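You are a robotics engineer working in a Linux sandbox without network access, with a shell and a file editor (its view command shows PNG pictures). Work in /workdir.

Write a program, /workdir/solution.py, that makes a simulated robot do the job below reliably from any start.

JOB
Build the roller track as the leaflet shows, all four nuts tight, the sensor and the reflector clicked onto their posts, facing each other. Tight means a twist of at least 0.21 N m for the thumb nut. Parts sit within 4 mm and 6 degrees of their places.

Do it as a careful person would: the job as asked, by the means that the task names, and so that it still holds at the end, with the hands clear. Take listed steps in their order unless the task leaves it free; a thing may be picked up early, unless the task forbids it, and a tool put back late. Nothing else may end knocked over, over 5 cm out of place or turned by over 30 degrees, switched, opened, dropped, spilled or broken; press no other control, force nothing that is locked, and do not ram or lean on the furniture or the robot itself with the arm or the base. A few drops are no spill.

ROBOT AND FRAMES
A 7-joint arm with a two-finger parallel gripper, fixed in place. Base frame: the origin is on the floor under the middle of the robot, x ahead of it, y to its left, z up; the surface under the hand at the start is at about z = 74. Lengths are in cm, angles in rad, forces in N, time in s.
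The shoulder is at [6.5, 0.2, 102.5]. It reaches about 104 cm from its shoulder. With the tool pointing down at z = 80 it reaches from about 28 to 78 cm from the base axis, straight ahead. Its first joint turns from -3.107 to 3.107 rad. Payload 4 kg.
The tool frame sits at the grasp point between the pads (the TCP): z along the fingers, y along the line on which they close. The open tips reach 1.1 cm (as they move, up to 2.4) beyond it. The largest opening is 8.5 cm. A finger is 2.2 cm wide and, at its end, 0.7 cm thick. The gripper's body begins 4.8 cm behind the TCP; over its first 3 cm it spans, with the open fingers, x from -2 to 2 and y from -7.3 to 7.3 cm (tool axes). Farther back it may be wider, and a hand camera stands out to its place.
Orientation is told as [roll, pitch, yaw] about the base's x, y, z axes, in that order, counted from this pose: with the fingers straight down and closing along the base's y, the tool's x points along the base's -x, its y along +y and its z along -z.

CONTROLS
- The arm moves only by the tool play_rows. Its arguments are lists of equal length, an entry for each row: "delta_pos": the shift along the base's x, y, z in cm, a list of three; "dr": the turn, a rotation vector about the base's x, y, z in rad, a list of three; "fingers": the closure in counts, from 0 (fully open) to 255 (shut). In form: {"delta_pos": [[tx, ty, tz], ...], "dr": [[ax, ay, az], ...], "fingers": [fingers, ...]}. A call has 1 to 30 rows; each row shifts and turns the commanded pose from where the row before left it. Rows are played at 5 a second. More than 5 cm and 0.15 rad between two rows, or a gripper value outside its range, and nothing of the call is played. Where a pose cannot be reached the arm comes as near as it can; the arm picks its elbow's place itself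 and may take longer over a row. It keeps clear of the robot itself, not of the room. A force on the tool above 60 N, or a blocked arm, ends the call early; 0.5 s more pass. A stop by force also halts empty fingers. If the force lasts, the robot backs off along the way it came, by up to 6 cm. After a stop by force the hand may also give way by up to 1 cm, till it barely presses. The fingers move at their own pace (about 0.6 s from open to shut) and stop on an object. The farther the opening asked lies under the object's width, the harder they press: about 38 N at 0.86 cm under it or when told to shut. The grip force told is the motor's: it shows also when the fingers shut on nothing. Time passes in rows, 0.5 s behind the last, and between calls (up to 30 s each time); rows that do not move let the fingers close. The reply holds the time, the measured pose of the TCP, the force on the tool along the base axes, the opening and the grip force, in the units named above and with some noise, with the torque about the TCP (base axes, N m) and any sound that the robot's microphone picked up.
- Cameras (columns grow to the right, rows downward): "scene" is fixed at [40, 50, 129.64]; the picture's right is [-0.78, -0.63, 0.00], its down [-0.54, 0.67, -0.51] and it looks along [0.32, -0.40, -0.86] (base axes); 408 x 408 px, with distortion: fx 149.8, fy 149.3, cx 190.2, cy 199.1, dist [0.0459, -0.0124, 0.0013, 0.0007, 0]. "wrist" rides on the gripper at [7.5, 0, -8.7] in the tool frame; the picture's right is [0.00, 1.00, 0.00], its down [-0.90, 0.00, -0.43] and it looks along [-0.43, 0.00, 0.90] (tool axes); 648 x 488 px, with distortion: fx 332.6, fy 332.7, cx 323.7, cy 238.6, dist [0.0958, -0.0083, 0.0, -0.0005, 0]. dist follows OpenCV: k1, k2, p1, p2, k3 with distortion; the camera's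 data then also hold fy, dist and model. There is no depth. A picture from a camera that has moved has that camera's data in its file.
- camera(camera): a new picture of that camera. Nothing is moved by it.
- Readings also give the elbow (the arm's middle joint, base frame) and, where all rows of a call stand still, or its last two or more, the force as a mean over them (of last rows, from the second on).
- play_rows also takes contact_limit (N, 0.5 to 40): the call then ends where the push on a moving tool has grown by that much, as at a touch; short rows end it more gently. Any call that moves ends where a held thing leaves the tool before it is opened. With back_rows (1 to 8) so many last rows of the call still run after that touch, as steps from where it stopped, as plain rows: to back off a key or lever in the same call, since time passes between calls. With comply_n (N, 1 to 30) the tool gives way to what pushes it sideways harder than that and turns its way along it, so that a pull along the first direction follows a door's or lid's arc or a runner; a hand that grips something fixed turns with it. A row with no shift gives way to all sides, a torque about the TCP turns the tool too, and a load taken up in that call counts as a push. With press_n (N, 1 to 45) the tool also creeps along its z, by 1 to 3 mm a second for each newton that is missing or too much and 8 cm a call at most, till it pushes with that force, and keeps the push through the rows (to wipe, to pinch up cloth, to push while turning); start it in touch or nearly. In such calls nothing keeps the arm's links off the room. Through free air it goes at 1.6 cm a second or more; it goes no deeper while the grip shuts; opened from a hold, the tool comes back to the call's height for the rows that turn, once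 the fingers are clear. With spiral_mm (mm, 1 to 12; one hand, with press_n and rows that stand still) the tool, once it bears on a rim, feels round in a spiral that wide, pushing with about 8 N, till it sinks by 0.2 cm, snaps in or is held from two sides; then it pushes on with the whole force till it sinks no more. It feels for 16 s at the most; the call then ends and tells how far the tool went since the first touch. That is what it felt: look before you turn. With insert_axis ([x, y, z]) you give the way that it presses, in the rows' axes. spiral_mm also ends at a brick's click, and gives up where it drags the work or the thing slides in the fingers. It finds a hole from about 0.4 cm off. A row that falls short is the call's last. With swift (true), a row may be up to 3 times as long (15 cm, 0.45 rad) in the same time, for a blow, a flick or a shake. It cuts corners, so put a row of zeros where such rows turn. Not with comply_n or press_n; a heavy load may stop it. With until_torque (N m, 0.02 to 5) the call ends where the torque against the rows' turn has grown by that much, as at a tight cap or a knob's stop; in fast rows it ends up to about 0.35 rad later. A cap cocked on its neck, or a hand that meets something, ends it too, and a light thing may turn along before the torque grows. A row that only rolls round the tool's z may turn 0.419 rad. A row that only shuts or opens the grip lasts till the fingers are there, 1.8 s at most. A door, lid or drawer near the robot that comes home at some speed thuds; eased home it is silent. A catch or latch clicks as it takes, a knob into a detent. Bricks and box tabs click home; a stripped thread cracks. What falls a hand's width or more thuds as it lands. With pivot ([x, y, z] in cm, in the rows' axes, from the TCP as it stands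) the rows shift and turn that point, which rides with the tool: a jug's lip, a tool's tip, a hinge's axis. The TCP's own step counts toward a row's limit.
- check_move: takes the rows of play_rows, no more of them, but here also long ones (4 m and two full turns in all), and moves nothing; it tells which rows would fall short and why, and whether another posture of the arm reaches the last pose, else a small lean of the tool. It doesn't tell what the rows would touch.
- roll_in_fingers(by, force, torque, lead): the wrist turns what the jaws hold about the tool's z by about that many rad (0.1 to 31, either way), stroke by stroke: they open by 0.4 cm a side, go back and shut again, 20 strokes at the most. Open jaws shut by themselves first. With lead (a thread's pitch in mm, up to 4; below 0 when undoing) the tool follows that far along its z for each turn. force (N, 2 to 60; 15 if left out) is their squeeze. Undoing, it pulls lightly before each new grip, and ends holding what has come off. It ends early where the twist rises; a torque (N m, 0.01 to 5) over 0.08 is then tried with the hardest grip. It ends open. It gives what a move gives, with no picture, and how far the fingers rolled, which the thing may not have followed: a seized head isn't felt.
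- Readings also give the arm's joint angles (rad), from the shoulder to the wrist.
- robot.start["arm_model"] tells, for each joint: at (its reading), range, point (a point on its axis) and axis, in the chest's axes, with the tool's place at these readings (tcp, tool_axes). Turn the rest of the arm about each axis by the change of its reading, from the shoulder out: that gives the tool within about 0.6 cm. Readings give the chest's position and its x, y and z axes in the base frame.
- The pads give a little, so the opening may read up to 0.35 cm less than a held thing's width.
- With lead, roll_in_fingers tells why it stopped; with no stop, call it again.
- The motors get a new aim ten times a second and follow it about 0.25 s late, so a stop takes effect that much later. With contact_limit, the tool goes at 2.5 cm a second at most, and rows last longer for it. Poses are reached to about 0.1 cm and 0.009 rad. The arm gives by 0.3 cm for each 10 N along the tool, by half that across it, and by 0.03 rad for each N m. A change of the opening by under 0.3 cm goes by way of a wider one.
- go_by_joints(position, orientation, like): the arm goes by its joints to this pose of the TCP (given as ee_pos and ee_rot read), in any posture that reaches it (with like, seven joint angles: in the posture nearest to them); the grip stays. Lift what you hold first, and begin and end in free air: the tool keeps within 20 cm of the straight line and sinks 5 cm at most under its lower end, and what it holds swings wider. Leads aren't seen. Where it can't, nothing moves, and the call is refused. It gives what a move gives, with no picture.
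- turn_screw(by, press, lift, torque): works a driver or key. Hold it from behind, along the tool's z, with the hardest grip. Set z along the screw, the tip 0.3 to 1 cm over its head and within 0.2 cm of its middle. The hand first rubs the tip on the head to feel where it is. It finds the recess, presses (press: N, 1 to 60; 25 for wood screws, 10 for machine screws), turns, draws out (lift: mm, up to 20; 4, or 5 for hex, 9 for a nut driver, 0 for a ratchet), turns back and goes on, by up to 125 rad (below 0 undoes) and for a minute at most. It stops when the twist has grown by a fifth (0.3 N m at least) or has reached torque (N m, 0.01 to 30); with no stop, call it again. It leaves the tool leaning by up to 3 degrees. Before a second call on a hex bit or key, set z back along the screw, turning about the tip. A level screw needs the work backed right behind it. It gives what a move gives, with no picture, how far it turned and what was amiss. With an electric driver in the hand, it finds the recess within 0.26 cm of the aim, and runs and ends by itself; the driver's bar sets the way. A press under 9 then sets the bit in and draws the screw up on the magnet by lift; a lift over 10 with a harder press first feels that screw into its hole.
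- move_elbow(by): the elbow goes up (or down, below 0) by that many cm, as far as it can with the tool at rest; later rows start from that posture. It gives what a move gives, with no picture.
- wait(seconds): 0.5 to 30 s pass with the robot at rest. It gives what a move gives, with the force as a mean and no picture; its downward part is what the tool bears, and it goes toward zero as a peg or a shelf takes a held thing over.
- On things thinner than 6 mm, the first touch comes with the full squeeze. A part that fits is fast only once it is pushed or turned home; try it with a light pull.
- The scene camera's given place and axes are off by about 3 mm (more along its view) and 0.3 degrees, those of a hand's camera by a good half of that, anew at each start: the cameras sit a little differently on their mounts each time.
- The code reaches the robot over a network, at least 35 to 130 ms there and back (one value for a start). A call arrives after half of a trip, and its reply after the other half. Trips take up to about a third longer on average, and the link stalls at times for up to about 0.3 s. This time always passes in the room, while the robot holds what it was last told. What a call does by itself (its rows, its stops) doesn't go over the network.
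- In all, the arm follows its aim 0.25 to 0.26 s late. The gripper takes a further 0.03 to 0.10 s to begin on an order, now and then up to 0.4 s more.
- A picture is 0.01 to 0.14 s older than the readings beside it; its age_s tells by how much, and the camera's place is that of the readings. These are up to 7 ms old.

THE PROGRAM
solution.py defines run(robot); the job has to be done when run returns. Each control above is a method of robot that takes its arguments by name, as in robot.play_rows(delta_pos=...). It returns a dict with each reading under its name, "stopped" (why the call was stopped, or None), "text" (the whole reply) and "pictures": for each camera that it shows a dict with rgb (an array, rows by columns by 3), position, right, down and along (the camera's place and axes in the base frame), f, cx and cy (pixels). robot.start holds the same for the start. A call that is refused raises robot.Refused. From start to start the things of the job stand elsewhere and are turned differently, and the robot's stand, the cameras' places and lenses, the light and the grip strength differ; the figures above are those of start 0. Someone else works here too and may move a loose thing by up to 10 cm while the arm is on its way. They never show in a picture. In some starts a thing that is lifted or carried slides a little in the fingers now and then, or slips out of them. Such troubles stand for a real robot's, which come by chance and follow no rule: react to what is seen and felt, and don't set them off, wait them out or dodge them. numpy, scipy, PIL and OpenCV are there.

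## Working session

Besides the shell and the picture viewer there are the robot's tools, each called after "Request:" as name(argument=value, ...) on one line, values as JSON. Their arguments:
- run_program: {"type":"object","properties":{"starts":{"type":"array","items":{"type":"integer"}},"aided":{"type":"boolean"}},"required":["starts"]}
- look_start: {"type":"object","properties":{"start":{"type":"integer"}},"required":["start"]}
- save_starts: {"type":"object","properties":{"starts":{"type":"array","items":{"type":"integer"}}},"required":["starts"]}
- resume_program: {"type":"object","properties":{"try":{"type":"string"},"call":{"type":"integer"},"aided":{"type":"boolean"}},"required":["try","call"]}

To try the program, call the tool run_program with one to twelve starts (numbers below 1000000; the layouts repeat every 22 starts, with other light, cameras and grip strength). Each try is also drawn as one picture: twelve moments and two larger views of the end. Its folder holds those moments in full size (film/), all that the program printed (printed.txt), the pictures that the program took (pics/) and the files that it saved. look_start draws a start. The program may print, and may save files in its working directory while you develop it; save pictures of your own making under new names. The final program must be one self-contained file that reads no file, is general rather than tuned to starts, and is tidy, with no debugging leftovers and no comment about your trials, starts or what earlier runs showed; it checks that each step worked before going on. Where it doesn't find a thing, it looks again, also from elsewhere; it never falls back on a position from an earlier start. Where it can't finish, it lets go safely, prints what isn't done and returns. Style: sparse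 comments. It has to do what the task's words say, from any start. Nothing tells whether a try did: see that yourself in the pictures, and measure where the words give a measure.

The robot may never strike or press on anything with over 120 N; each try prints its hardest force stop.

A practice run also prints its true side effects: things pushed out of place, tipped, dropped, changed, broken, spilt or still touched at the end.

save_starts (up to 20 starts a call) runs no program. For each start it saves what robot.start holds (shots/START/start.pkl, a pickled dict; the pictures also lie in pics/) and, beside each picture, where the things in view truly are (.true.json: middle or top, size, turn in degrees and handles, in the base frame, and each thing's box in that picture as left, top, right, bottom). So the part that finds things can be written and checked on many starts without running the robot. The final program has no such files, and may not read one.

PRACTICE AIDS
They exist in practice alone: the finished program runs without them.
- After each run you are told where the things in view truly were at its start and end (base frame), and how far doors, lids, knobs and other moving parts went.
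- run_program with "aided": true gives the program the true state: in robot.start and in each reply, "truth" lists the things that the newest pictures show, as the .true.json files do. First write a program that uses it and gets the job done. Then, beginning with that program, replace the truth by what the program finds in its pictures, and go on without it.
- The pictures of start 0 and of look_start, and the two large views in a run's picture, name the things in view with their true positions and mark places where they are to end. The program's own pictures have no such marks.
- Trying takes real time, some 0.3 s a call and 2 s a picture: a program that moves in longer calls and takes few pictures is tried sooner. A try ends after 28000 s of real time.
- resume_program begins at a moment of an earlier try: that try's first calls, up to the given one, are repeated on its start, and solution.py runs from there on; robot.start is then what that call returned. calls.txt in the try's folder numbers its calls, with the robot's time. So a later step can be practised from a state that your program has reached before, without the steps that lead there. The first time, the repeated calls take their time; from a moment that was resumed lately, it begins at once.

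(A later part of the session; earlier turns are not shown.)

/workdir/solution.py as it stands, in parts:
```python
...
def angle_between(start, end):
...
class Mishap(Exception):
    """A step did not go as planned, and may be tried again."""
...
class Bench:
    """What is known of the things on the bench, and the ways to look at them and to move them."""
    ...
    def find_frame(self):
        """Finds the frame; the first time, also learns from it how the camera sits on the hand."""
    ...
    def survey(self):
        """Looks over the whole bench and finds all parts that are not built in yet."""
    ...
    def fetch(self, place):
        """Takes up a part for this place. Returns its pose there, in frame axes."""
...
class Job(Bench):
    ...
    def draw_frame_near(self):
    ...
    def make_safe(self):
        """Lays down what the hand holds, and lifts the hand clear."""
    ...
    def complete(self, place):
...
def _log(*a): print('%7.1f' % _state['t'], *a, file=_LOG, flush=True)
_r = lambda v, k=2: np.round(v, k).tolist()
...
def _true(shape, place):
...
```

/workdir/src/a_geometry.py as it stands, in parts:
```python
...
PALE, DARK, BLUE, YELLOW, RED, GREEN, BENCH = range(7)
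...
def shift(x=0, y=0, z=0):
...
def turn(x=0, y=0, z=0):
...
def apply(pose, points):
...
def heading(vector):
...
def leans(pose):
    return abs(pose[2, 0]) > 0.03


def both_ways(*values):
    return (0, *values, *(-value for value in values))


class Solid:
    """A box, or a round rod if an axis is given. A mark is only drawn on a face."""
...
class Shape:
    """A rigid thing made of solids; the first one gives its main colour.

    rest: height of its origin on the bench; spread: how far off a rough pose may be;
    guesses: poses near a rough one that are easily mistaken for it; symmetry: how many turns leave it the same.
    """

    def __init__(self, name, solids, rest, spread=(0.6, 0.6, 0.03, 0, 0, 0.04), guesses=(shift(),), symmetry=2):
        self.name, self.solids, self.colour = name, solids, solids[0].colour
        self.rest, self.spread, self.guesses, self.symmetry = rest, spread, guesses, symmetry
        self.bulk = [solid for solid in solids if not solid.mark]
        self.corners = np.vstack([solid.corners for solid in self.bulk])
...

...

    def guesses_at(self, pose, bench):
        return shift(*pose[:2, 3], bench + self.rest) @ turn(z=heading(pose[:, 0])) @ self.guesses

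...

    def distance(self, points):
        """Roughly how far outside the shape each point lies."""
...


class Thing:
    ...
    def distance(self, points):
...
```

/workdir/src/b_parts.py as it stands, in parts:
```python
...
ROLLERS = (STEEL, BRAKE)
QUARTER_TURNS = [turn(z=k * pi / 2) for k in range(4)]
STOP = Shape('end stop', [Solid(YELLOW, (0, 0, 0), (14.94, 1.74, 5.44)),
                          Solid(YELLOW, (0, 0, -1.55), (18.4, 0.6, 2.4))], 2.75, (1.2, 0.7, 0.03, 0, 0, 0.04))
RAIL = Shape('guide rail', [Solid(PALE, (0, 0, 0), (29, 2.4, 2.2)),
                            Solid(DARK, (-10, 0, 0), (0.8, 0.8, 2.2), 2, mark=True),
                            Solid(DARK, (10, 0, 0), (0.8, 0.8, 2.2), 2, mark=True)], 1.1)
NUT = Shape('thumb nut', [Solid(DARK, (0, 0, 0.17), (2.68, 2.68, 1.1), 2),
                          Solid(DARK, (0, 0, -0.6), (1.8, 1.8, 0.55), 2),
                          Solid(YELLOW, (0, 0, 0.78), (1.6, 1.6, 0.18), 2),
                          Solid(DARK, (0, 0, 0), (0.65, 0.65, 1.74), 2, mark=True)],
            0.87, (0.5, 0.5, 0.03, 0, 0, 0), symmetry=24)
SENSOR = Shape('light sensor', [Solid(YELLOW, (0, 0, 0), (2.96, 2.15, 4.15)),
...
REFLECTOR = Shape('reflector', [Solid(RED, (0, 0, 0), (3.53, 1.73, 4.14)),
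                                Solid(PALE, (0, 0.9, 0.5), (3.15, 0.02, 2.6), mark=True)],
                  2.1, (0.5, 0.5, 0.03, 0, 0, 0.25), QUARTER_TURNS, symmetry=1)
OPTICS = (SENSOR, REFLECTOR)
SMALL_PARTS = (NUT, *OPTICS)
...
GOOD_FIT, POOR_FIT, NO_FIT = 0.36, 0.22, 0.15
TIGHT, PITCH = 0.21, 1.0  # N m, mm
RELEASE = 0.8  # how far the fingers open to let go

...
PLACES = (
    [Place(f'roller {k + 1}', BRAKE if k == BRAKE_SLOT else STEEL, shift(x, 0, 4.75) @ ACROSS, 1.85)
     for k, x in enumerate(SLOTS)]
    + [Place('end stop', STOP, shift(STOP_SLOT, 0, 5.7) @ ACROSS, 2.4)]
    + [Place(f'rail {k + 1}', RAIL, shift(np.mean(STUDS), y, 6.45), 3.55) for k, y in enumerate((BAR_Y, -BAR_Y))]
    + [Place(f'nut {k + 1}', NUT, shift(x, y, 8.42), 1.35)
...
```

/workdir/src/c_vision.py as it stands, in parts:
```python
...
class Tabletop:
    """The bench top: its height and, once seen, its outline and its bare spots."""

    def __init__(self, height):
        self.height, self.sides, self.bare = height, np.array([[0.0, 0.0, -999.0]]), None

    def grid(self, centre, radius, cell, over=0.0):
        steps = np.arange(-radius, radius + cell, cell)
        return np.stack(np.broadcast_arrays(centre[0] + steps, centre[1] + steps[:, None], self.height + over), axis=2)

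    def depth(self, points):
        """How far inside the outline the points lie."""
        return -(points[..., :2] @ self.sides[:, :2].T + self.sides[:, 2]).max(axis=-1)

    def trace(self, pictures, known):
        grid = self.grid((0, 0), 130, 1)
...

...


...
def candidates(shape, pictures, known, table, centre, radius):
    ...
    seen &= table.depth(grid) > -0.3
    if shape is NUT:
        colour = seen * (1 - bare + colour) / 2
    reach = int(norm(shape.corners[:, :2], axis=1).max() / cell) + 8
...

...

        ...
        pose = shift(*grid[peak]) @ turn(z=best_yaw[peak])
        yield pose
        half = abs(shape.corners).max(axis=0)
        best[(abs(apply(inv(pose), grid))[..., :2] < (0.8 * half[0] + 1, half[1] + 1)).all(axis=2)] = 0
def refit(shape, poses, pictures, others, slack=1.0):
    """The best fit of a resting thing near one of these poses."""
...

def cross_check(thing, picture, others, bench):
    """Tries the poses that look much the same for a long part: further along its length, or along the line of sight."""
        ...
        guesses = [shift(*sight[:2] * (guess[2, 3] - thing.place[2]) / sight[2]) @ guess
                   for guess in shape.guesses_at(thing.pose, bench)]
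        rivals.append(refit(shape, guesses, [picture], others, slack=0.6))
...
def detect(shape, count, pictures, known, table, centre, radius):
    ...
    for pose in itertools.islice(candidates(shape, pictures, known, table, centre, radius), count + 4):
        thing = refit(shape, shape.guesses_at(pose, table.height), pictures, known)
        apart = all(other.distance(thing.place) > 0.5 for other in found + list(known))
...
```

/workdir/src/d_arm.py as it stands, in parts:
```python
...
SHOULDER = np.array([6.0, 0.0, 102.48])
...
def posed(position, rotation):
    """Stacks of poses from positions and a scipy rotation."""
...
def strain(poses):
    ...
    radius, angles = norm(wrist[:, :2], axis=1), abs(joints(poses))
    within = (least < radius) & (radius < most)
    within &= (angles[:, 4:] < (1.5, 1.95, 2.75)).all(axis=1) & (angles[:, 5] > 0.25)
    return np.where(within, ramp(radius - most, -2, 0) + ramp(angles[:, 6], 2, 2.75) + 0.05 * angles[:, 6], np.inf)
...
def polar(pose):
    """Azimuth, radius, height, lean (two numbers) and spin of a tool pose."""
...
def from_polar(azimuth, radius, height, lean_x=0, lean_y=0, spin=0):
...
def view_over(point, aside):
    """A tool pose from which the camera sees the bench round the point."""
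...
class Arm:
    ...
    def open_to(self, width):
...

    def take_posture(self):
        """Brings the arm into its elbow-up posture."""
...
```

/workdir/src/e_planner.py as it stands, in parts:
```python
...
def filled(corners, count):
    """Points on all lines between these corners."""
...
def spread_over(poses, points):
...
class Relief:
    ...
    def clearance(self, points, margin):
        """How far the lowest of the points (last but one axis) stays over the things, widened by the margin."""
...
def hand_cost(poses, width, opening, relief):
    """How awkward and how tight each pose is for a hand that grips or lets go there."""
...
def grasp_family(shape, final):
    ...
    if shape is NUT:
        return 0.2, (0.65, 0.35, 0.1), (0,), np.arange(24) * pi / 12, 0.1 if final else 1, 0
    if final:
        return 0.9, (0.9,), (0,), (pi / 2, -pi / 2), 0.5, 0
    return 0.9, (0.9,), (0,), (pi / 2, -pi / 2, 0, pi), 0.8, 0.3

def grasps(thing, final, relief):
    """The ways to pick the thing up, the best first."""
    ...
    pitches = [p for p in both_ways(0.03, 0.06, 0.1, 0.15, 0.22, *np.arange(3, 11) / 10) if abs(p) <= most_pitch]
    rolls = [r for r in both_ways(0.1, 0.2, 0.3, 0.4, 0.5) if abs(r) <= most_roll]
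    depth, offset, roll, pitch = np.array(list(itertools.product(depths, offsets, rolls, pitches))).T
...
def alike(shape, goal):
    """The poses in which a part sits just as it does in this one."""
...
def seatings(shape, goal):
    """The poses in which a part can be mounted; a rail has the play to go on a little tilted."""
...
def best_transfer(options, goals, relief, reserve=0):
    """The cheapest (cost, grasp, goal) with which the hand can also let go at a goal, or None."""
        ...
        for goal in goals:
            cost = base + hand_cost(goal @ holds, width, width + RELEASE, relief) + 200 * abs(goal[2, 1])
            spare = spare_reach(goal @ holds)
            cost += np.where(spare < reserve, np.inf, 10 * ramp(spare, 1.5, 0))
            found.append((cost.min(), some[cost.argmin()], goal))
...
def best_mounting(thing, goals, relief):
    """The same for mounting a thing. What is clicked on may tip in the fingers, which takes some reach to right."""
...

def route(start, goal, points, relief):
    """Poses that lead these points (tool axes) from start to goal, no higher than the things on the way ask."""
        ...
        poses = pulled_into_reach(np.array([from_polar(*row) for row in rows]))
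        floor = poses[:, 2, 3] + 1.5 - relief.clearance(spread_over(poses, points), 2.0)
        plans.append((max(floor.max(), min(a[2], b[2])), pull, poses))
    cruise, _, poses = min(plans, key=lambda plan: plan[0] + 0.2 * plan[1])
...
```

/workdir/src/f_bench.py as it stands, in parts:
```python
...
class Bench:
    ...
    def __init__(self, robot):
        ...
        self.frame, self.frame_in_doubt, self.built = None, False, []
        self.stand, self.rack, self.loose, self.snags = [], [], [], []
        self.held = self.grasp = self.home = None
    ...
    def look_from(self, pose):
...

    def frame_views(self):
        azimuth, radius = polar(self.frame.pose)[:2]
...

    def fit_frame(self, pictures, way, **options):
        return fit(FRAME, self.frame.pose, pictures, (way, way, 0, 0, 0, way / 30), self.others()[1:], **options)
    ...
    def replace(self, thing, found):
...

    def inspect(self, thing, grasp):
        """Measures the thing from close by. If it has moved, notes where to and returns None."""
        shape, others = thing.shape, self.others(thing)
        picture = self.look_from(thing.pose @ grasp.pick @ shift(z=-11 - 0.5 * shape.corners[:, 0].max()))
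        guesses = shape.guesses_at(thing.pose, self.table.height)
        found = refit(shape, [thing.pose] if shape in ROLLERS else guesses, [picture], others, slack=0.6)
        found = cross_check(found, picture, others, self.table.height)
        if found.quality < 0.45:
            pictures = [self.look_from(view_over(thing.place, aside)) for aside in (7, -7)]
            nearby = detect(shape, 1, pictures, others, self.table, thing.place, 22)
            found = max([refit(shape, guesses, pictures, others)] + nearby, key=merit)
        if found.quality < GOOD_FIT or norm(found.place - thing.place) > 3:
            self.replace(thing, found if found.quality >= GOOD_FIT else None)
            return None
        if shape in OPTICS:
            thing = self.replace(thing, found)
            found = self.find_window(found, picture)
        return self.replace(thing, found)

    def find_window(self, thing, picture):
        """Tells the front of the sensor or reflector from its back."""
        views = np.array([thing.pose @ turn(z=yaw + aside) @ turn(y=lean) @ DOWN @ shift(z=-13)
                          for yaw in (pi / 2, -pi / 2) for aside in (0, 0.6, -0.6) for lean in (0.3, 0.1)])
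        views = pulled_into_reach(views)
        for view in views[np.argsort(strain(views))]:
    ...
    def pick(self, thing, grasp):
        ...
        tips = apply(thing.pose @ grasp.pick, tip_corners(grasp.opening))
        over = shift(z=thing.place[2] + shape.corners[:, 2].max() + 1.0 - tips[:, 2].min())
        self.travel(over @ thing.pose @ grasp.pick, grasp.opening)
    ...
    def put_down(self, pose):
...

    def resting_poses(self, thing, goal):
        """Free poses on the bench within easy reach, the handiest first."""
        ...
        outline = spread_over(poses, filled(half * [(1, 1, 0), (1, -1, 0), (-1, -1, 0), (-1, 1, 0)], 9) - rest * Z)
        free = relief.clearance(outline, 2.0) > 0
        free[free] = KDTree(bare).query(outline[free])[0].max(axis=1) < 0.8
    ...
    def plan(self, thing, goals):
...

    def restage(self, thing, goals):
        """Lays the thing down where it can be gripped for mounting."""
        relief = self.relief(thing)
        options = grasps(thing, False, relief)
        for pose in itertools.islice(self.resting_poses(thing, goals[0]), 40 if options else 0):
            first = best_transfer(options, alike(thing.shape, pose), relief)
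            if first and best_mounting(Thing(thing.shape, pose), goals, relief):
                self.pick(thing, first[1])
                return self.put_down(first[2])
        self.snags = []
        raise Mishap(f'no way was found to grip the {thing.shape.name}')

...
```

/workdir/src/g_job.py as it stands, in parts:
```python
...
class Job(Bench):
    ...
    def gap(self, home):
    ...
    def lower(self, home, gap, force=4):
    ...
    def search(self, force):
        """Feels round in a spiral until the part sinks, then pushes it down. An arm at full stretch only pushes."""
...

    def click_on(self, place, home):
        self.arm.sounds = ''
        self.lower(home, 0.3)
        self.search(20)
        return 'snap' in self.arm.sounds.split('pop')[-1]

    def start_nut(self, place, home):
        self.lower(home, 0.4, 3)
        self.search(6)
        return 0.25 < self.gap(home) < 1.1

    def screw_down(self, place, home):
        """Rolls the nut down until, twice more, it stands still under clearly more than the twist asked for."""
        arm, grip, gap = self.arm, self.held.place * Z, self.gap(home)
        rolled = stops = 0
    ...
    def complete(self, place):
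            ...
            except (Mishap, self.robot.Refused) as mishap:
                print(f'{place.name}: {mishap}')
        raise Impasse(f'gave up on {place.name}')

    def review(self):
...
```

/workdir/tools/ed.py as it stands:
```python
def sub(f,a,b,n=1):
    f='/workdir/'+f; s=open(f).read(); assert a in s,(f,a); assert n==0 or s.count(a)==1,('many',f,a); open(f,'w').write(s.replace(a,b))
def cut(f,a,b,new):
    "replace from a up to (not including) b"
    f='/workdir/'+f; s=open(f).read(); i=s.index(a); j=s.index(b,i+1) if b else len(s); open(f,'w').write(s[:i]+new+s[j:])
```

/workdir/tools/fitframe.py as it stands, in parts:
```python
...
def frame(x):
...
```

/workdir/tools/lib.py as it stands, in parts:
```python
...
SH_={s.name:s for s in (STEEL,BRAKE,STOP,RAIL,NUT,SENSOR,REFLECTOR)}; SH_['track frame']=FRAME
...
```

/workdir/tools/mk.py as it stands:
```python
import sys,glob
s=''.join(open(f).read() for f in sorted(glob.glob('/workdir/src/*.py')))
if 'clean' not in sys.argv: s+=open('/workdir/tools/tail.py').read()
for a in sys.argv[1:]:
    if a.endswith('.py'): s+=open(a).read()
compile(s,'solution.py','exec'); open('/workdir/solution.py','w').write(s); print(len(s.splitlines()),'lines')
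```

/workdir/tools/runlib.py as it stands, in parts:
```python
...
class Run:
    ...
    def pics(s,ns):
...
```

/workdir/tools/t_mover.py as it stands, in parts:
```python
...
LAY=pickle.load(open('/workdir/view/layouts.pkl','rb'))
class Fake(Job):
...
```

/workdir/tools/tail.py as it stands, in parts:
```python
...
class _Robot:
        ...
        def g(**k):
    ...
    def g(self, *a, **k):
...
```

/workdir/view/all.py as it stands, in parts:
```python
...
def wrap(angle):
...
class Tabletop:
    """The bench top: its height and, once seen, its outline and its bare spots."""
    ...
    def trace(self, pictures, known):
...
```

```bash
cd /workdir/tools && cp -r ../src ../view/src_022b && python - <<'E'
from ed import *
# --- click with regrip
cut('src/g_job.py','    def click_on(','    def start_nut(','''    def click_on(self, place, home):
        """Presses the part onto its post. One that tips in the fingers is let settle there, and pressed again."""
        arm = self.arm
        arm.sounds = ''
        self.lower(home, 0.3)
        self.search(20)
        if not arm.has_clicked() and self.gap(home) < 0.4:
            arm.open_to(self.grasp.width + RELEASE)
            arm.open_to(0)
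            self.held = Thing(place.shape, inv(arm.tool) @ home)
            self.lower(home, -1, 20)
        return arm.has_clicked()

''')
sub('src/d_arm.py','''    def take_posture(self):''','''    def has_clicked(self):
        return 'snap' in self.sounds.split('pop')[-1]

    def take_posture(self):''')
# --- carry over the height of loose things
sub('src/e_planner.py','''        floor = poses[:, 2, 3] + 1.5 - relief.clearance(spread_over(poses, points), 2.0)
''','''        swept = spread_over(poses, points)
        over_loose = swept[..., 2].min(axis=1) - relief.bench - TALLEST_PART
        floor = poses[:, 2, 3] + 1.5 - np.minimum(relief.clearance(swept, 2.0), over_loose)
''')
sub('src/b_parts.py','''RELEASE = 0.8 ''','''TALLEST_PART = 5.5
RELEASE = 0.8 ''')
# --- fallen parts
sub('src/a_geometry.py','''def both_ways(''','''def has_fallen(pose):
    return pose[2, 2] < 0.7


def both_ways(''')
sub('src/a_geometry.py','''symmetry: how many turns leave it the same.
''','''symmetry: how many turns leave it the same;
    falls: the turns by which it may lie fallen over.
''')
sub('src/a_geometry.py','''guesses=(shift(),), symmetry=2):
''','''guesses=(shift(),), symmetry=2,
                 falls=()):
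''')
sub('src/a_geometry.py','''self.rest, self.spread, self.guesses, self.symmetry = rest, spread, guesses, symmetry''','''self.rest, self.spread, self.guesses, self.symmetry, self.falls = rest, spread, guesses, symmetry, falls''')
cut('src/a_geometry.py','    def guesses_at(','    def distance(','''    def resting(self, stance):
        """The pose in which the shape, turned this way, rests on the level of the origin."""
        return shift(z=-apply(stance, self.corners)[:, 2].min()) @ stance

    def leeway(self, pose):
        """The spread at this pose: a thing that leans has no known height."""
        if has_fallen(pose):
            return (np.array([(0.5, 0.5, 0.03), (0, 0, 0.25)]) @ pose[:3, :3] ** 2).ravel()
        return self.spread + leans(pose) * np.array([0, 0, 0.2, 0, 0.03, 0])

''')
sub('src/a_geometry.py','''    return abs(pose[2, 0]) > 0.03''','''    return 0.03 < abs(pose[2, 0]) < 0.7''')
sub('src/b_parts.py','''QUARTER_TURNS = [turn(z=k * pi / 2) for k in range(4)]
''','''QUARTER_TURNS = [turn(z=k * pi / 2) for k in range(4)]
SIDE_FALLS = (turn(x=pi / 2), turn(y=pi / 2), turn(y=-pi / 2), turn(x=pi))
SOCKET = Solid(DARK, (0, 0, -2.08), (0.9, 0.9, 0.02), mark=True)
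''')
sub('src/b_parts.py','''symmetry=24)''','''symmetry=24, falls=(turn(x=pi / 2), turn(x=pi)))''')
sub('src/b_parts.py','''2, mark=True)],
               2.1, (0.5, 0.5, 0.03, 0, 0, 0.25), QUARTER_TURNS, symmetry=1)''','''2, mark=True), SOCKET],
               2.1, (0.5, 0.5, 0.03, 0, 0, 0.25), QUARTER_TURNS, symmetry=1, falls=(*SIDE_FALLS, turn(x=-1.26)))''')
sub('src/b_parts.py','''2.6), mark=True)],
                  2.1, (0.5, 0.5, 0.03, 0, 0, 0.25), QUARTER_TURNS, symmetry=1)''','''2.6), mark=True), SOCKET],
                  2.1, (0.5, 0.5, 0.03, 0, 0, 0.25), QUARTER_TURNS, symmetry=1, falls=(*SIDE_FALLS, turn(x=-pi / 2)))''')
sub('src/c_vision.py','''    """The bench top: its height and, once seen, its outline and its bare spots."""''','''    """The bench top: its height, its outline and bare spots once seen, and the kinds that may lie upset on it."""''')
sub('src/c_vision.py','''np.array([[0.0, 0.0, -999.0]]), None

''','''np.array([[0.0, 0.0, -999.0]]), None
        self.upset = set()

    def guesses(self, shape, pose):
        """The poses in which a thing may rest about here."""
        base = shift(*pose[:2, 3], self.height) @ turn(z=heading(pose[:, 0]))
        falls = [shape.resting(fall) for fall in shape.falls if shape in self.upset]
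        return ([base @ shift(z=shape.rest) @ guess for guess in shape.guesses]
                + [base @ turn(z=k * pi / 4) @ fall for fall in falls for k in range(8)])

''')
sub('src/c_vision.py','''    if shape is NUT:
        colour = seen''','''    if shape is NUT or shape in table.upset:
        colour = seen''')
sub('src/c_vision.py','def cross_check(thing, picture, others, bench):','def cross_check(thing, picture, others, table):')
sub('src/c_vision.py','shape.guesses_at(thing.pose, bench)','table.guesses(shape, thing.pose)')
sub('src/c_vision.py','shape.guesses_at(pose, table.height)','table.guesses(shape, pose)')
sub('src/f_bench.py','cross_check(found, picture, others, self.table.height)','cross_check(found, picture, others, self.table)',0)
sub('src/d_arm.py','''    within = (least < radius) & (radius < most)
''','''    within = (least < radius) & (radius < most) & (poses[:, 2, 2] < -0.44)
''')
sub('src/e_planner.py','''    return 0.9, (0.9,), (0,), (pi / 2, -pi / 2, 0, pi), 0.8, 0.3''','''    return 0.9, (0.9, 0.55, 0.25), (0,), (pi / 2, -pi / 2, 0, pi), 0.8, 0.3''')
sub('src/e_planner.py','''    rolls = [r for r''','''    if has_fallen(thing.pose):
        if final:
            return []
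        pitches, most_roll = np.arange(-31, 32) / 10, 0
    rolls = [r for r''')
sub('src/e_planner.py','''            cost = base + hand_cost(goal @ holds, width, width + RELEASE, relief) + 200 * abs(goal[2, 1])
''','''            cost = base + hand_cost(goal @ holds, width, width + RELEASE, relief)
            cost += 0 if has_fallen(goal) else 200 * abs(goal[2, 1])
''')
sub('src/e_planner.py','''def route(''','''def can_stand_up(thing, relief):
    foot = shift(*thing.place[:2], relief.bench + thing.shape.rest)
    return best_transfer(grasps(thing, False, relief), [foot @ turn(z=k * pi / 6) for k in range(12)], relief)


def route(''')
cut('src/f_bench.py','    def frame_views(','    def fit_frame(','''    def look_round(self, pose, height, aside):
        """Four pictures of the spot from all sides."""
        azimuth, radius = polar(pose)[:2]
        return [self.look_from(from_polar(azimuth, radius, self.table.height + height, spin=spin) @ shift(aside))
                for spin in (-2.3, -0.8, 0.8, 2.3)]

    def frame_views(self):
        return self.look_round(self.frame.pose, 23.5, 2)

''')
cut('src/f_bench.py','    def inspect(','    def find_window(','''    def inspect(self, thing, grasp):
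        """Measures the thing from close by. If it has moved, notes where to and returns None."""
        shape, others = thing.shape, self.others(thing)
        guesses = self.table.guesses(shape, thing.pose)
        if shape in self.table.upset:
            pictures = self.look_round(thing.pose, 14, 4)
            found, picture = refit(shape, guesses, pictures, others), pictures[-1]
        else:
            picture = self.look_from(thing.pose @ grasp.pick @ shift(z=-11 - 0.5 * shape.corners[:, 0].max()))
            found = refit(shape, [thing.pose] if shape in ROLLERS else guesses, [picture], others, slack=0.6)
            found = cross_check(found, picture, others, self.table)
        if found.quality < 0.45:
            pictures = [self.look_from(view_over(thing.place, aside)) for aside in (7, -7)]
            nearby = detect(shape, 1, pictures, others, self.table, thing.place, 22)
            found = max([refit(shape, guesses, pictures, others)] + nearby, key=merit)
        if found.quality < GOOD_FIT or norm(found.place - thing.place) > 3:
            self.replace(thing, found if found.quality >= GOOD_FIT else None)
            return None
        if shape in OPTICS and not has_fallen(found.pose):
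            thing = self.replace(thing, found)
            found = self.find_window(found, picture)
        return self.replace(thing, found)

''')
sub('src/f_bench.py','''shift(z=thing.place[2] + shape.corners[:, 2].max() + 1.0 - tips[:, 2].min())''','''shift(z=apply(thing.pose, shape.corners)[:, 2].max() + 1.0 - tips[:, 2].min())''')
cut('src/f_bench.py','    def resting_poses(','        free = relief','''    def resting_poses(self, thing, goal, stance):
        """Free poses on the bench within easy reach, the handiest first."""
        shape, relief = thing.shape, self.relief(thing)
        bare = self.table.bare
        spots = bare[(bare[:, :2] % 2 == 0).all(axis=1) & (norm(bare - self.frame.place, axis=1) < 58)]
        radii = norm(spots[:, :2] - SHOULDER[:2], axis=1)
        turns = np.arange(-6, 6) * pi / 6 if shape is not NUT or has_fallen(stance) else [0]
        spots, turns = np.repeat(spots[(radii > 36) & (radii < 68)], len(turns), axis=0), np.array(turns)
        turns = np.resize(turns, len(spots))
        yaws = turns + np.arctan2(spots[:, 1], spots[:, 0] - SHOULDER[0]) + heading(goal[:2, 0]) - polar(goal)[0]
        poses = posed(spots, Rotation.from_rotvec(np.outer(yaws, Z)))
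        half = abs(apply(stance, shape.corners)).max(axis=0) + 1.5
        outline = spread_over(poses, filled(half * [(1, 1, 0), (1, -1, 0), (-1, -1, 0), (-1, 1, 0)], 9))
''')
sub('src/f_bench.py','''                yield pose
''','''                yield pose @ shape.resting(stance)
''')
cut('src/f_bench.py','    def restage(','        self.snags = []','''    def restage(self, thing, goals):
        """Lays the thing down where it can be gripped for mounting or, if it has fallen over, for standing it up."""
        shape, relief = thing.shape, self.relief(thing)
        options = grasps(thing, False, relief)
        for stance in (shift(), *shape.falls) if has_fallen(thing.pose) else [shift()]:
            for pose in itertools.islice(self.resting_poses(thing, goals[0], stance), 40 if options else 0):
                first, laid = best_transfer(options, alike(shape, pose), relief), Thing(shape, pose)
                if first and (can_stand_up(laid, relief) if has_fallen(pose) else best_mounting(laid, goals, relief)):
                    self.pick(thing, first[1])
                    return self.put_down(first[2])
''')
sub('src/g_job.py','''                print(f'{place.name}: {mishap}')
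''','''                print(f'{place.name}: {mishap}')
                self.table.upset |= {place.shape} & set(SMALL_PARTS)
''')
E
grep -n "guesses_at" ../src/*.py; cat > t_fall.py <<'E'
# planner test: small parts in fallen poses at random free spots
from t_mover import *
rng=np.random.default_rng(int(sys.argv[2])); tot={}
for n in eval(sys.argv[1]):
    if n not in LAY: continue
    J=Fake(LAY[n]); J.built=list(PLACES[:9]); J.loose=[t for t in J.loose if t.shape in SMALL_PARTS]
    for place in (PLACES[9],PLACES[13],PLACES[14]):
        goals=seatings(place.shape,J.frame.pose@place.pose)
        t=next((t for t in J.loose if t.shape is place.shape),None)
        if t is None: continue
        for k,fall in enumerate(place.shape.falls):
            R=J.relief(t)
            for _ in range(200):
                c=t.place+rng.uniform(0,.8)*(J.frame.place-t.place)+rng.normal(0,3,3); c[2]=74
                u=Thing(t.shape,shift(*c)@turn(z=rng.uniform(0,2*pi))@t.shape.resting(fall))
                if R.clearance(apply(u.pose,u.shape.corners)*(1,1,0)+74*Z,.6)>0 and norm(apply(inv(J.frame.pose),c)/(17,11,1),np.inf)>1: break
            J.replace(t,u); steps=[]; t0=time.time()
            for _ in range(4):
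                if J.plan(u,goals): break
                J.log=[]
                try: J.restage(u,goals)
                except Mishap: steps.append('NONE'); break
                v=Thing(u.shape,J.log[-1][1]); J.replace(u,v); u=v; steps.append('%.0f'%J.log[0][1])
            J.replace(u,t); key=(place.shape.name,k); tot.setdefault(key,[]).append('/'.join(steps)+('(r%.0f d%.0f)'%(polar(shift(*c))[1],-R.clearance(c[None],3)) if 'NONE' in steps else '')+('[%.0fs]'%(time.time()-t0) if time.time()-t0>15 else ''))
for k,v in tot.items(): print(k,*v)
E
export OMP_NUM_THREADS=1; python t_fall.py "range(0,8)" 0 > ../view/f1.txt 2>&1 & python t_fall.py "range(8,16)" 1 > ../view/f2.txt 2>&1; wait; cat ../view/f1.txt ../view/f2.txt
```

```text
('thumb nut', 0) 7/7 11/7 6 10/8 6/7 12/8 5 6
('thumb nut', 1) NONE(r63 d-0) NONE(r57 d6) NONE(r55 d-0) NONE(r75 d-0) NONE(r47 d-0) NONE(r64 d-0) NONE(r46 d-0) NONE(r77 d-0)
('reflector', 0) 8 8/8 8 8/8 8 8/8 NONE(r56 d-0) 9
('reflector', 1) 6/9 6/3 NONE(r80 d-0) 4/5 6/4 6/3 8/7 5
('reflector', 2) NONE(r45 d5) 6/5 7/4 8/5 5/3 6/6 4 4
('reflector', 3) 15/4 13/3 13/4 14/5 13/4 13/8 NONE(r58 d-0) NONE(r61 d-0)
('reflector', 4) 8/8 8/8 NONE(r82 d-0) 8 8 9/9 8 8
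('light sensor', 0) 8 7 8 NONE(r59 d-0) 8 7/7 8 7
('light sensor', 1) 5 5 6/6 5 6/5 10/6 5 10/4
('light sensor', 2) 19/5 5 5 6 6/5 NONE(r69 d6) 5 6/6
('light sensor', 3) 13/8 NONE(r80 d-0) 13/5 13/5 14/5 13/5 13/7 14/8
('light sensor', 4) 5 NONE(r67 d5) 8 3 20/8 NONE(r76 d-0) 4 6/5
('thumb nut', 0) 8/7 6 7 6 8 7/6 6 11
('thumb nut', 1) NONE(r50 d8) NONE(r52 d-0) NONE(r56 d-0) NONE(r58 d-0) NONE(r60 d-0) NONE(r64 d-0) NONE(r60 d-0) NONE(r53 d-0)
('reflector', 0) 17 8 14 8/8 8/8 8 9 8
('reflector', 1) 2 6/6 4 8/4 5 4 5 3
('reflector', 2) 7/3 6 5/3 7/6 4 6/3 3 4
('reflector', 3) 13/4 13/4 13/5 13/9 13/2 NONE(r58 d-0) 15/4 13/3
('reflector', 4) 10/9 8/8 8 8/8 9/9 9 8/9 8
('light sensor', 0) 9/7 7 8 8 8 7/8 7 8
('light sensor', 1) 5/5 5/5 7/9 6/6 5 NONE(r51 d-0) 7 5
('light sensor', 2) 5 5/5 7/5 NONE(r56 d2) 5 8/6 6/4 5
('light sensor', 3) NONE(r63 d-0) 15/5 13/6 15/6 13/4 13/8 14/9 14/9
('light sensor', 4) 6 4 2 10/5 2 3 4 3
```

```bash
cd /workdir/tools && python - <<'E'
from ed import *
sub('src/e_planner.py','''        return 0.2, (0.65, 0.35, 0.1), (0,), np.arange(24) * pi / 12, 0.1 if final else 1, 0''','''        depths = (0.65, 0.35, 0.1) if final else (0.65, 0.35, 0.1, -0.15)
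        return 0.2, depths, (0,), np.arange(24) * pi / 12, 0.1 if final else 1, 0''')
s=open('t_fall.py').read()
s=s.replace("except Mishap: steps.append('NONE'); break","except Mishap:\n                    steps.append('NONE'); G=grasps(u,False,J.relief(u)); print(n,u.shape.name,k,len(steps),'at',apply(inv(J.frame.pose),u.place).round(0),'top dir %.0f'%np.degrees(wrap(heading(u.pose[:,2])-polar(u.pose)[0])),'r%.0f'%polar(u.pose)[1],len(G),sorted({round(float(np.arccos(-g.pick[2,2])),1) for g in G})); break")
open('t_fall.py','w').write(s)
E
export OMP_NUM_THREADS=1; python t_fall.py "range(0,8)" 0 > ../view/f1.txt 2>&1 & python t_fall.py "range(8,16)" 1 > ../view/f2.txt 2>&1; wait; cat ../view/f1.txt ../view/f2.txt | grep -E "^[0-9]|nut', 1" | cut -c1-200
```

```text
0 reflector 2 1 at [-18.  -6.   2.] top dir -23 r45 0 []
1 light sensor 3 1 at [-33.  13.   2.] top dir -4 r80 8 [2.6, 2.7, 2.8, 2.9]
1 light sensor 4 1 at [-19.   6.   2.] top dir 7 r67 0 []
2 reflector 1 1 at [-58.   0.   2.] top dir 68 r80 0 []
2 reflector 4 1 at [-51.  10.   1.] top dir 110 r82 0 []
3 light sensor 0 1 at [20.  7.  1.] top dir 176 r59 0 []
5 light sensor 2 1 at [-18.   4.   1.] top dir 62 r69 0 []
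5 light sensor 4 1 at [-19.  11.   2.] top dir -125 r76 0 []
6 reflector 0 1 at [-21.   6.   1.] top dir -2 r56 0 []
6 reflector 3 1 at [-26.   7.   2.] top dir 67 r58 85 [2.3, 2.4, 2.5, 2.6, 2.7, 2.8, 2.9, 3.0, 3.1]
7 reflector 3 1 at [-30.  -7.   2.] top dir 127 r61 97 [2.2, 2.3, 2.4, 2.5, 2.6, 2.7, 2.8, 2.9, 3.0, 3.1]
('thumb nut', 1) 14/5 16/5 14/5 14/8 14/5 14/7 14/9 15/5
8 thumb nut 1 1 at [-11. -13.   1.] top dir 175 r50 30 [2.5, 2.6, 2.7, 2.8, 2.9, 3.0, 3.1]
8 light sensor 3 1 at [-23.  -6.   2.] top dir -45 r63 83 [2.4, 2.5, 2.6, 2.7, 2.8, 2.9, 3.0, 3.1]
11 light sensor 2 1 at [-35.  -9.   1.] top dir 74 r56 0 []
13 reflector 3 1 at [-20. -10.   2.] top dir 69 r58 40 [2.2, 2.3, 2.4, 2.5, 2.6, 2.7, 2.8, 2.9, 3.0, 3.1]
13 light sensor 1 1 at [-11. -15.   1.] top dir 70 r51 0 []
('thumb nut', 1) NONE(r50 d8) 14/5 14/5 14/5 14/11 14/14 14/5 14/6
```

```bash
cd /workdir/tools && python - <<'E'
from ed import *
sub('src/e_planner.py','''        pitches, most_roll = np.arange(-31, 32) / 10, 0''','''        pitches = np.arange(-31, 32) / 10''')
E
cat > t_fdet.py <<'E'
# detection of fallen small parts in recorded surveys
from runlib import *
import re
for d in sorted(sum((glob.glob('/workdir/runs/'+a) for a in sys.argv[1].split(',')),[])):
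    R=Run(os.path.basename(d)); last=[]; done=set()
    for l in open(d+'/log.txt'):
        m=re.match(r'\s*\S+\s+pic (\d+)',l)
        if m: last.append(int(m[1]))
        if '> survey' in l and last[-1]<len(R.P):
            ns=last[-8:]; T={(t['name'],tuple(np.round(t['centre']))):t for n in ns for t in R.P[n]['truth']}
            for key,t in T.items():
                sh=SH_.get(t['name'])
                if sh in SMALL_PARTS and t['tilt']>20 and 74<t['centre'][2]<77 and key not in done:
                    done.add(key); P=R.pics(ns); known=[k for k in P[0].known if not (k.shape is sh and k.place[2]<78)]
                    tb=Tabletop(74.); tb.trace(P,known); tb.upset={sh}; t0=time.time()
                    F=detect(sh,4 if sh is NUT else 2,P,known,tb,known[0].place,70)
                    print(d[14:],sh.name,t['centre'],'tilt',t['tilt'],'->',*['[d%.1f q%.2f tilt %.0f]'%(norm(f.place-t['centre']),f.quality,np.degrees(np.arccos(np.clip(f.pose[2,2],-1,1)))) for f in F],'%.0fs'%(time.time()-t0),flush=True)
E
export OMP_NUM_THREADS=1; python t_fdet.py "022_start9[36],020_start72,021_start[026]" > ../view/f1.txt 2>&1 & python t_fdet.py "021_start1*,021_start[59]" > ../view/f2.txt 2>&1; wait; cat ../view/f1.txt ../view/f2.txt | cut -c1-220
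```

```text
020_start72 thumb nut [48.0, 8.8, 75.1] tilt 37 -> [d0.3 q0.37 tilt 90] 8s
Traceback (most recent call last):
  File "/workdir/tools/t_fdet.py", line 5, in <module>
    R=Run(os.path.basename(d)); last=[]; done=set()
  File "/workdir/tools/runlib.py", line 11, in __init__
    s.dir=glob.glob(f'/workdir/runs/{name}')[0]; s.P=stream(s.dir+'/pics.pkl'); s.F=stream(s.dir+'/fits.pkl')
                                                     ~~~~~~^^^^^^^^^^^^^^^^^^^
  File "/workdir/tools/runlib.py", line 5, in stream
    with open(f,'rb') as h:
         ~~~~^^^^^^^^
FileNotFoundError: [Errno 2] No such file or directory: '/workdir/runs/021_start0/pics.pkl'
Traceback (most recent call last):
  File "/workdir/tools/t_fdet.py", line 5, in <module>
    R=Run(os.path.basename(d)); last=[]; done=set()
  File "/workdir/tools/runlib.py", line 11, in __init__
    s.dir=glob.glob(f'/workdir/runs/{name}')[0]; s.P=stream(s.dir+'/pics.pkl'); s.F=stream(s.dir+'/fits.pkl')
                                                     ~~~~~~^^^^^^^^^^^^^^^^^^^
  File "/workdir/tools/runlib.py", line 5, in stream
    with open(f,'rb') as h:
         ~~~~^^^^^^^^
FileNotFoundError: [Errno 2] No such file or directory: '/workdir/runs/021_start13/pics.pkl'
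```

```bash
cd /workdir/tools && cat > fall.py <<'E'


# ---- practice only: lays small parts over, forgets where, and has the program recover them
def _lay(job, thing, stance, rng):
    relief = job.relief(thing)
    global grasp_family
    options = grasps(thing, False, relief)
    goal = shift(*job.frame.place) @ turn(z=rng.uniform(0, 2 * pi))
    bait = Thing(thing.shape, shift(*(0.4 * (job.frame.place - thing.place) * (1, 1, 0) if not has_fallen(thing.pose) else 0 * Z)) @ thing.pose)
    job.replace(thing, bait); poses = list(itertools.islice(job.resting_poses(bait, goal, stance), 80)); job.replace(bait, thing)
    for pose in poses:
        first = best_transfer(options, alike(thing.shape, pose), relief)
        if first:
            job.pick(thing, first[1]); job.put_down(first[2]); return job.loose[-1]
    raise Mishap('harness: cannot lay')
_TRUE = {}
_insp = Bench.inspect
def _inspect(self, thing, grasp):
    o = _insp(self, thing, grasp)
    if o and o.shape in _TRUE:
        t = _TRUE[o.shape]
        _log('STUDY', o.shape.name, 'q %.2f' % o.quality, 'off %.2f' % norm(o.place - t[:3, 3]), 'axis %.0f' % np.degrees(np.arccos(np.clip(o.pose[:3, 2] @ t[:3, 2], -1, 1))), 'angle %.0f' % np.degrees(angle_between(o.pose, t)), 'up', _r(o.pose[2, :3], 1), 'true up', _r(t[2, :3], 1), 'pics', _state['n'] - 4, _true(o.shape, o.place))
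    return o
Bench.inspect = _inspect
_put = Bench.put_down
def _put_down(self, pose):
    _TRUE[self.held.shape] = pose; return _put(self, pose)
Bench.put_down = _put_down
def _build(self):
    rng = np.random.default_rng(int(self.robot.start['pictures']['wrist']['rgb'].sum()))
    self.arm.take_posture(); self.find_frame(); self.survey(); self.draw_frame_near()
    mount = self.mount
    def only_fetch(place):
        self.fetch(place); self.put_down(self.home.pose)
    dead = set()
    for k, place in enumerate([PLACES[13], PLACES[14], PLACES[9], PLACES[13], PLACES[14], PLACES[9]]):
        shape = place.shape
        if shape in dead: continue
        try:
            self.table.upset = set(); _TRUE.pop(shape, None)
            thing = min((t for t in self.loose if t.shape is shape), key=lambda t: abs(polar(t.pose)[1] - 52))
            for _ in range(2): thing = self.inspect(thing, grasps(thing, False, self.relief(thing))[0]) or [t for t in self.loose if t.shape is shape][0]
            home = thing
            f = k // 3 if shape is NUT else rng.integers(len(shape.falls)); stance = shape.falls[f]
            thing = _lay(self, thing, shape.falls[0] if stance[2, 2] < -.9 else stance, rng)
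            thing = _lay(self, thing, stance, rng)
        except (Mishap, IndexError) as e:
            _log('CASE harness failed', shape.name, e); self.make_safe(); dead.add(shape); continue
        _log('CASE', shape.name, 'fall', f, _r(thing.place))
        self.replace(thing, home); self.table.upset = {shape}
        rest = [t for t in self.loose if t.shape is NUT and t is not home] if shape is NUT else []
        if rest:
            choose = self.choose
            def choose_one(s, goals, rest=rest):
                mine = [t for t in self.loose if t.shape is NUT and all(norm(t.place - o.place) > 1.5 for o in rest)]
                if not mine: self.survey(); mine = [t for t in self.loose if t.shape is NUT and all(norm(t.place - o.place) > 1.5 for o in rest)]
                if not mine: raise Mishap('no nut in sight')
                return mine[0], None
            self.choose = choose_one
        self.mount = mount if k in (3, 4) else only_fetch
        try: self.complete(place); _log('RESULT ok', shape.name, f)
        except Impasse: _log('RESULT FAILED', shape.name, f); dead.add(shape); self.make_safe()
        if rest: self.choose = choose
Job.build = _build
E
python - <<'E'
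from ed import *
sub('tools/fall.py','    global grasp_family\n','')
E
cd /workdir && python tools/mk.py tools/fall.py && python -m pyflakes solution.py 2>&1 | head; cp -r src view/src_023
```

```text
1635 lines
python3.13: No module named pyflakes
```

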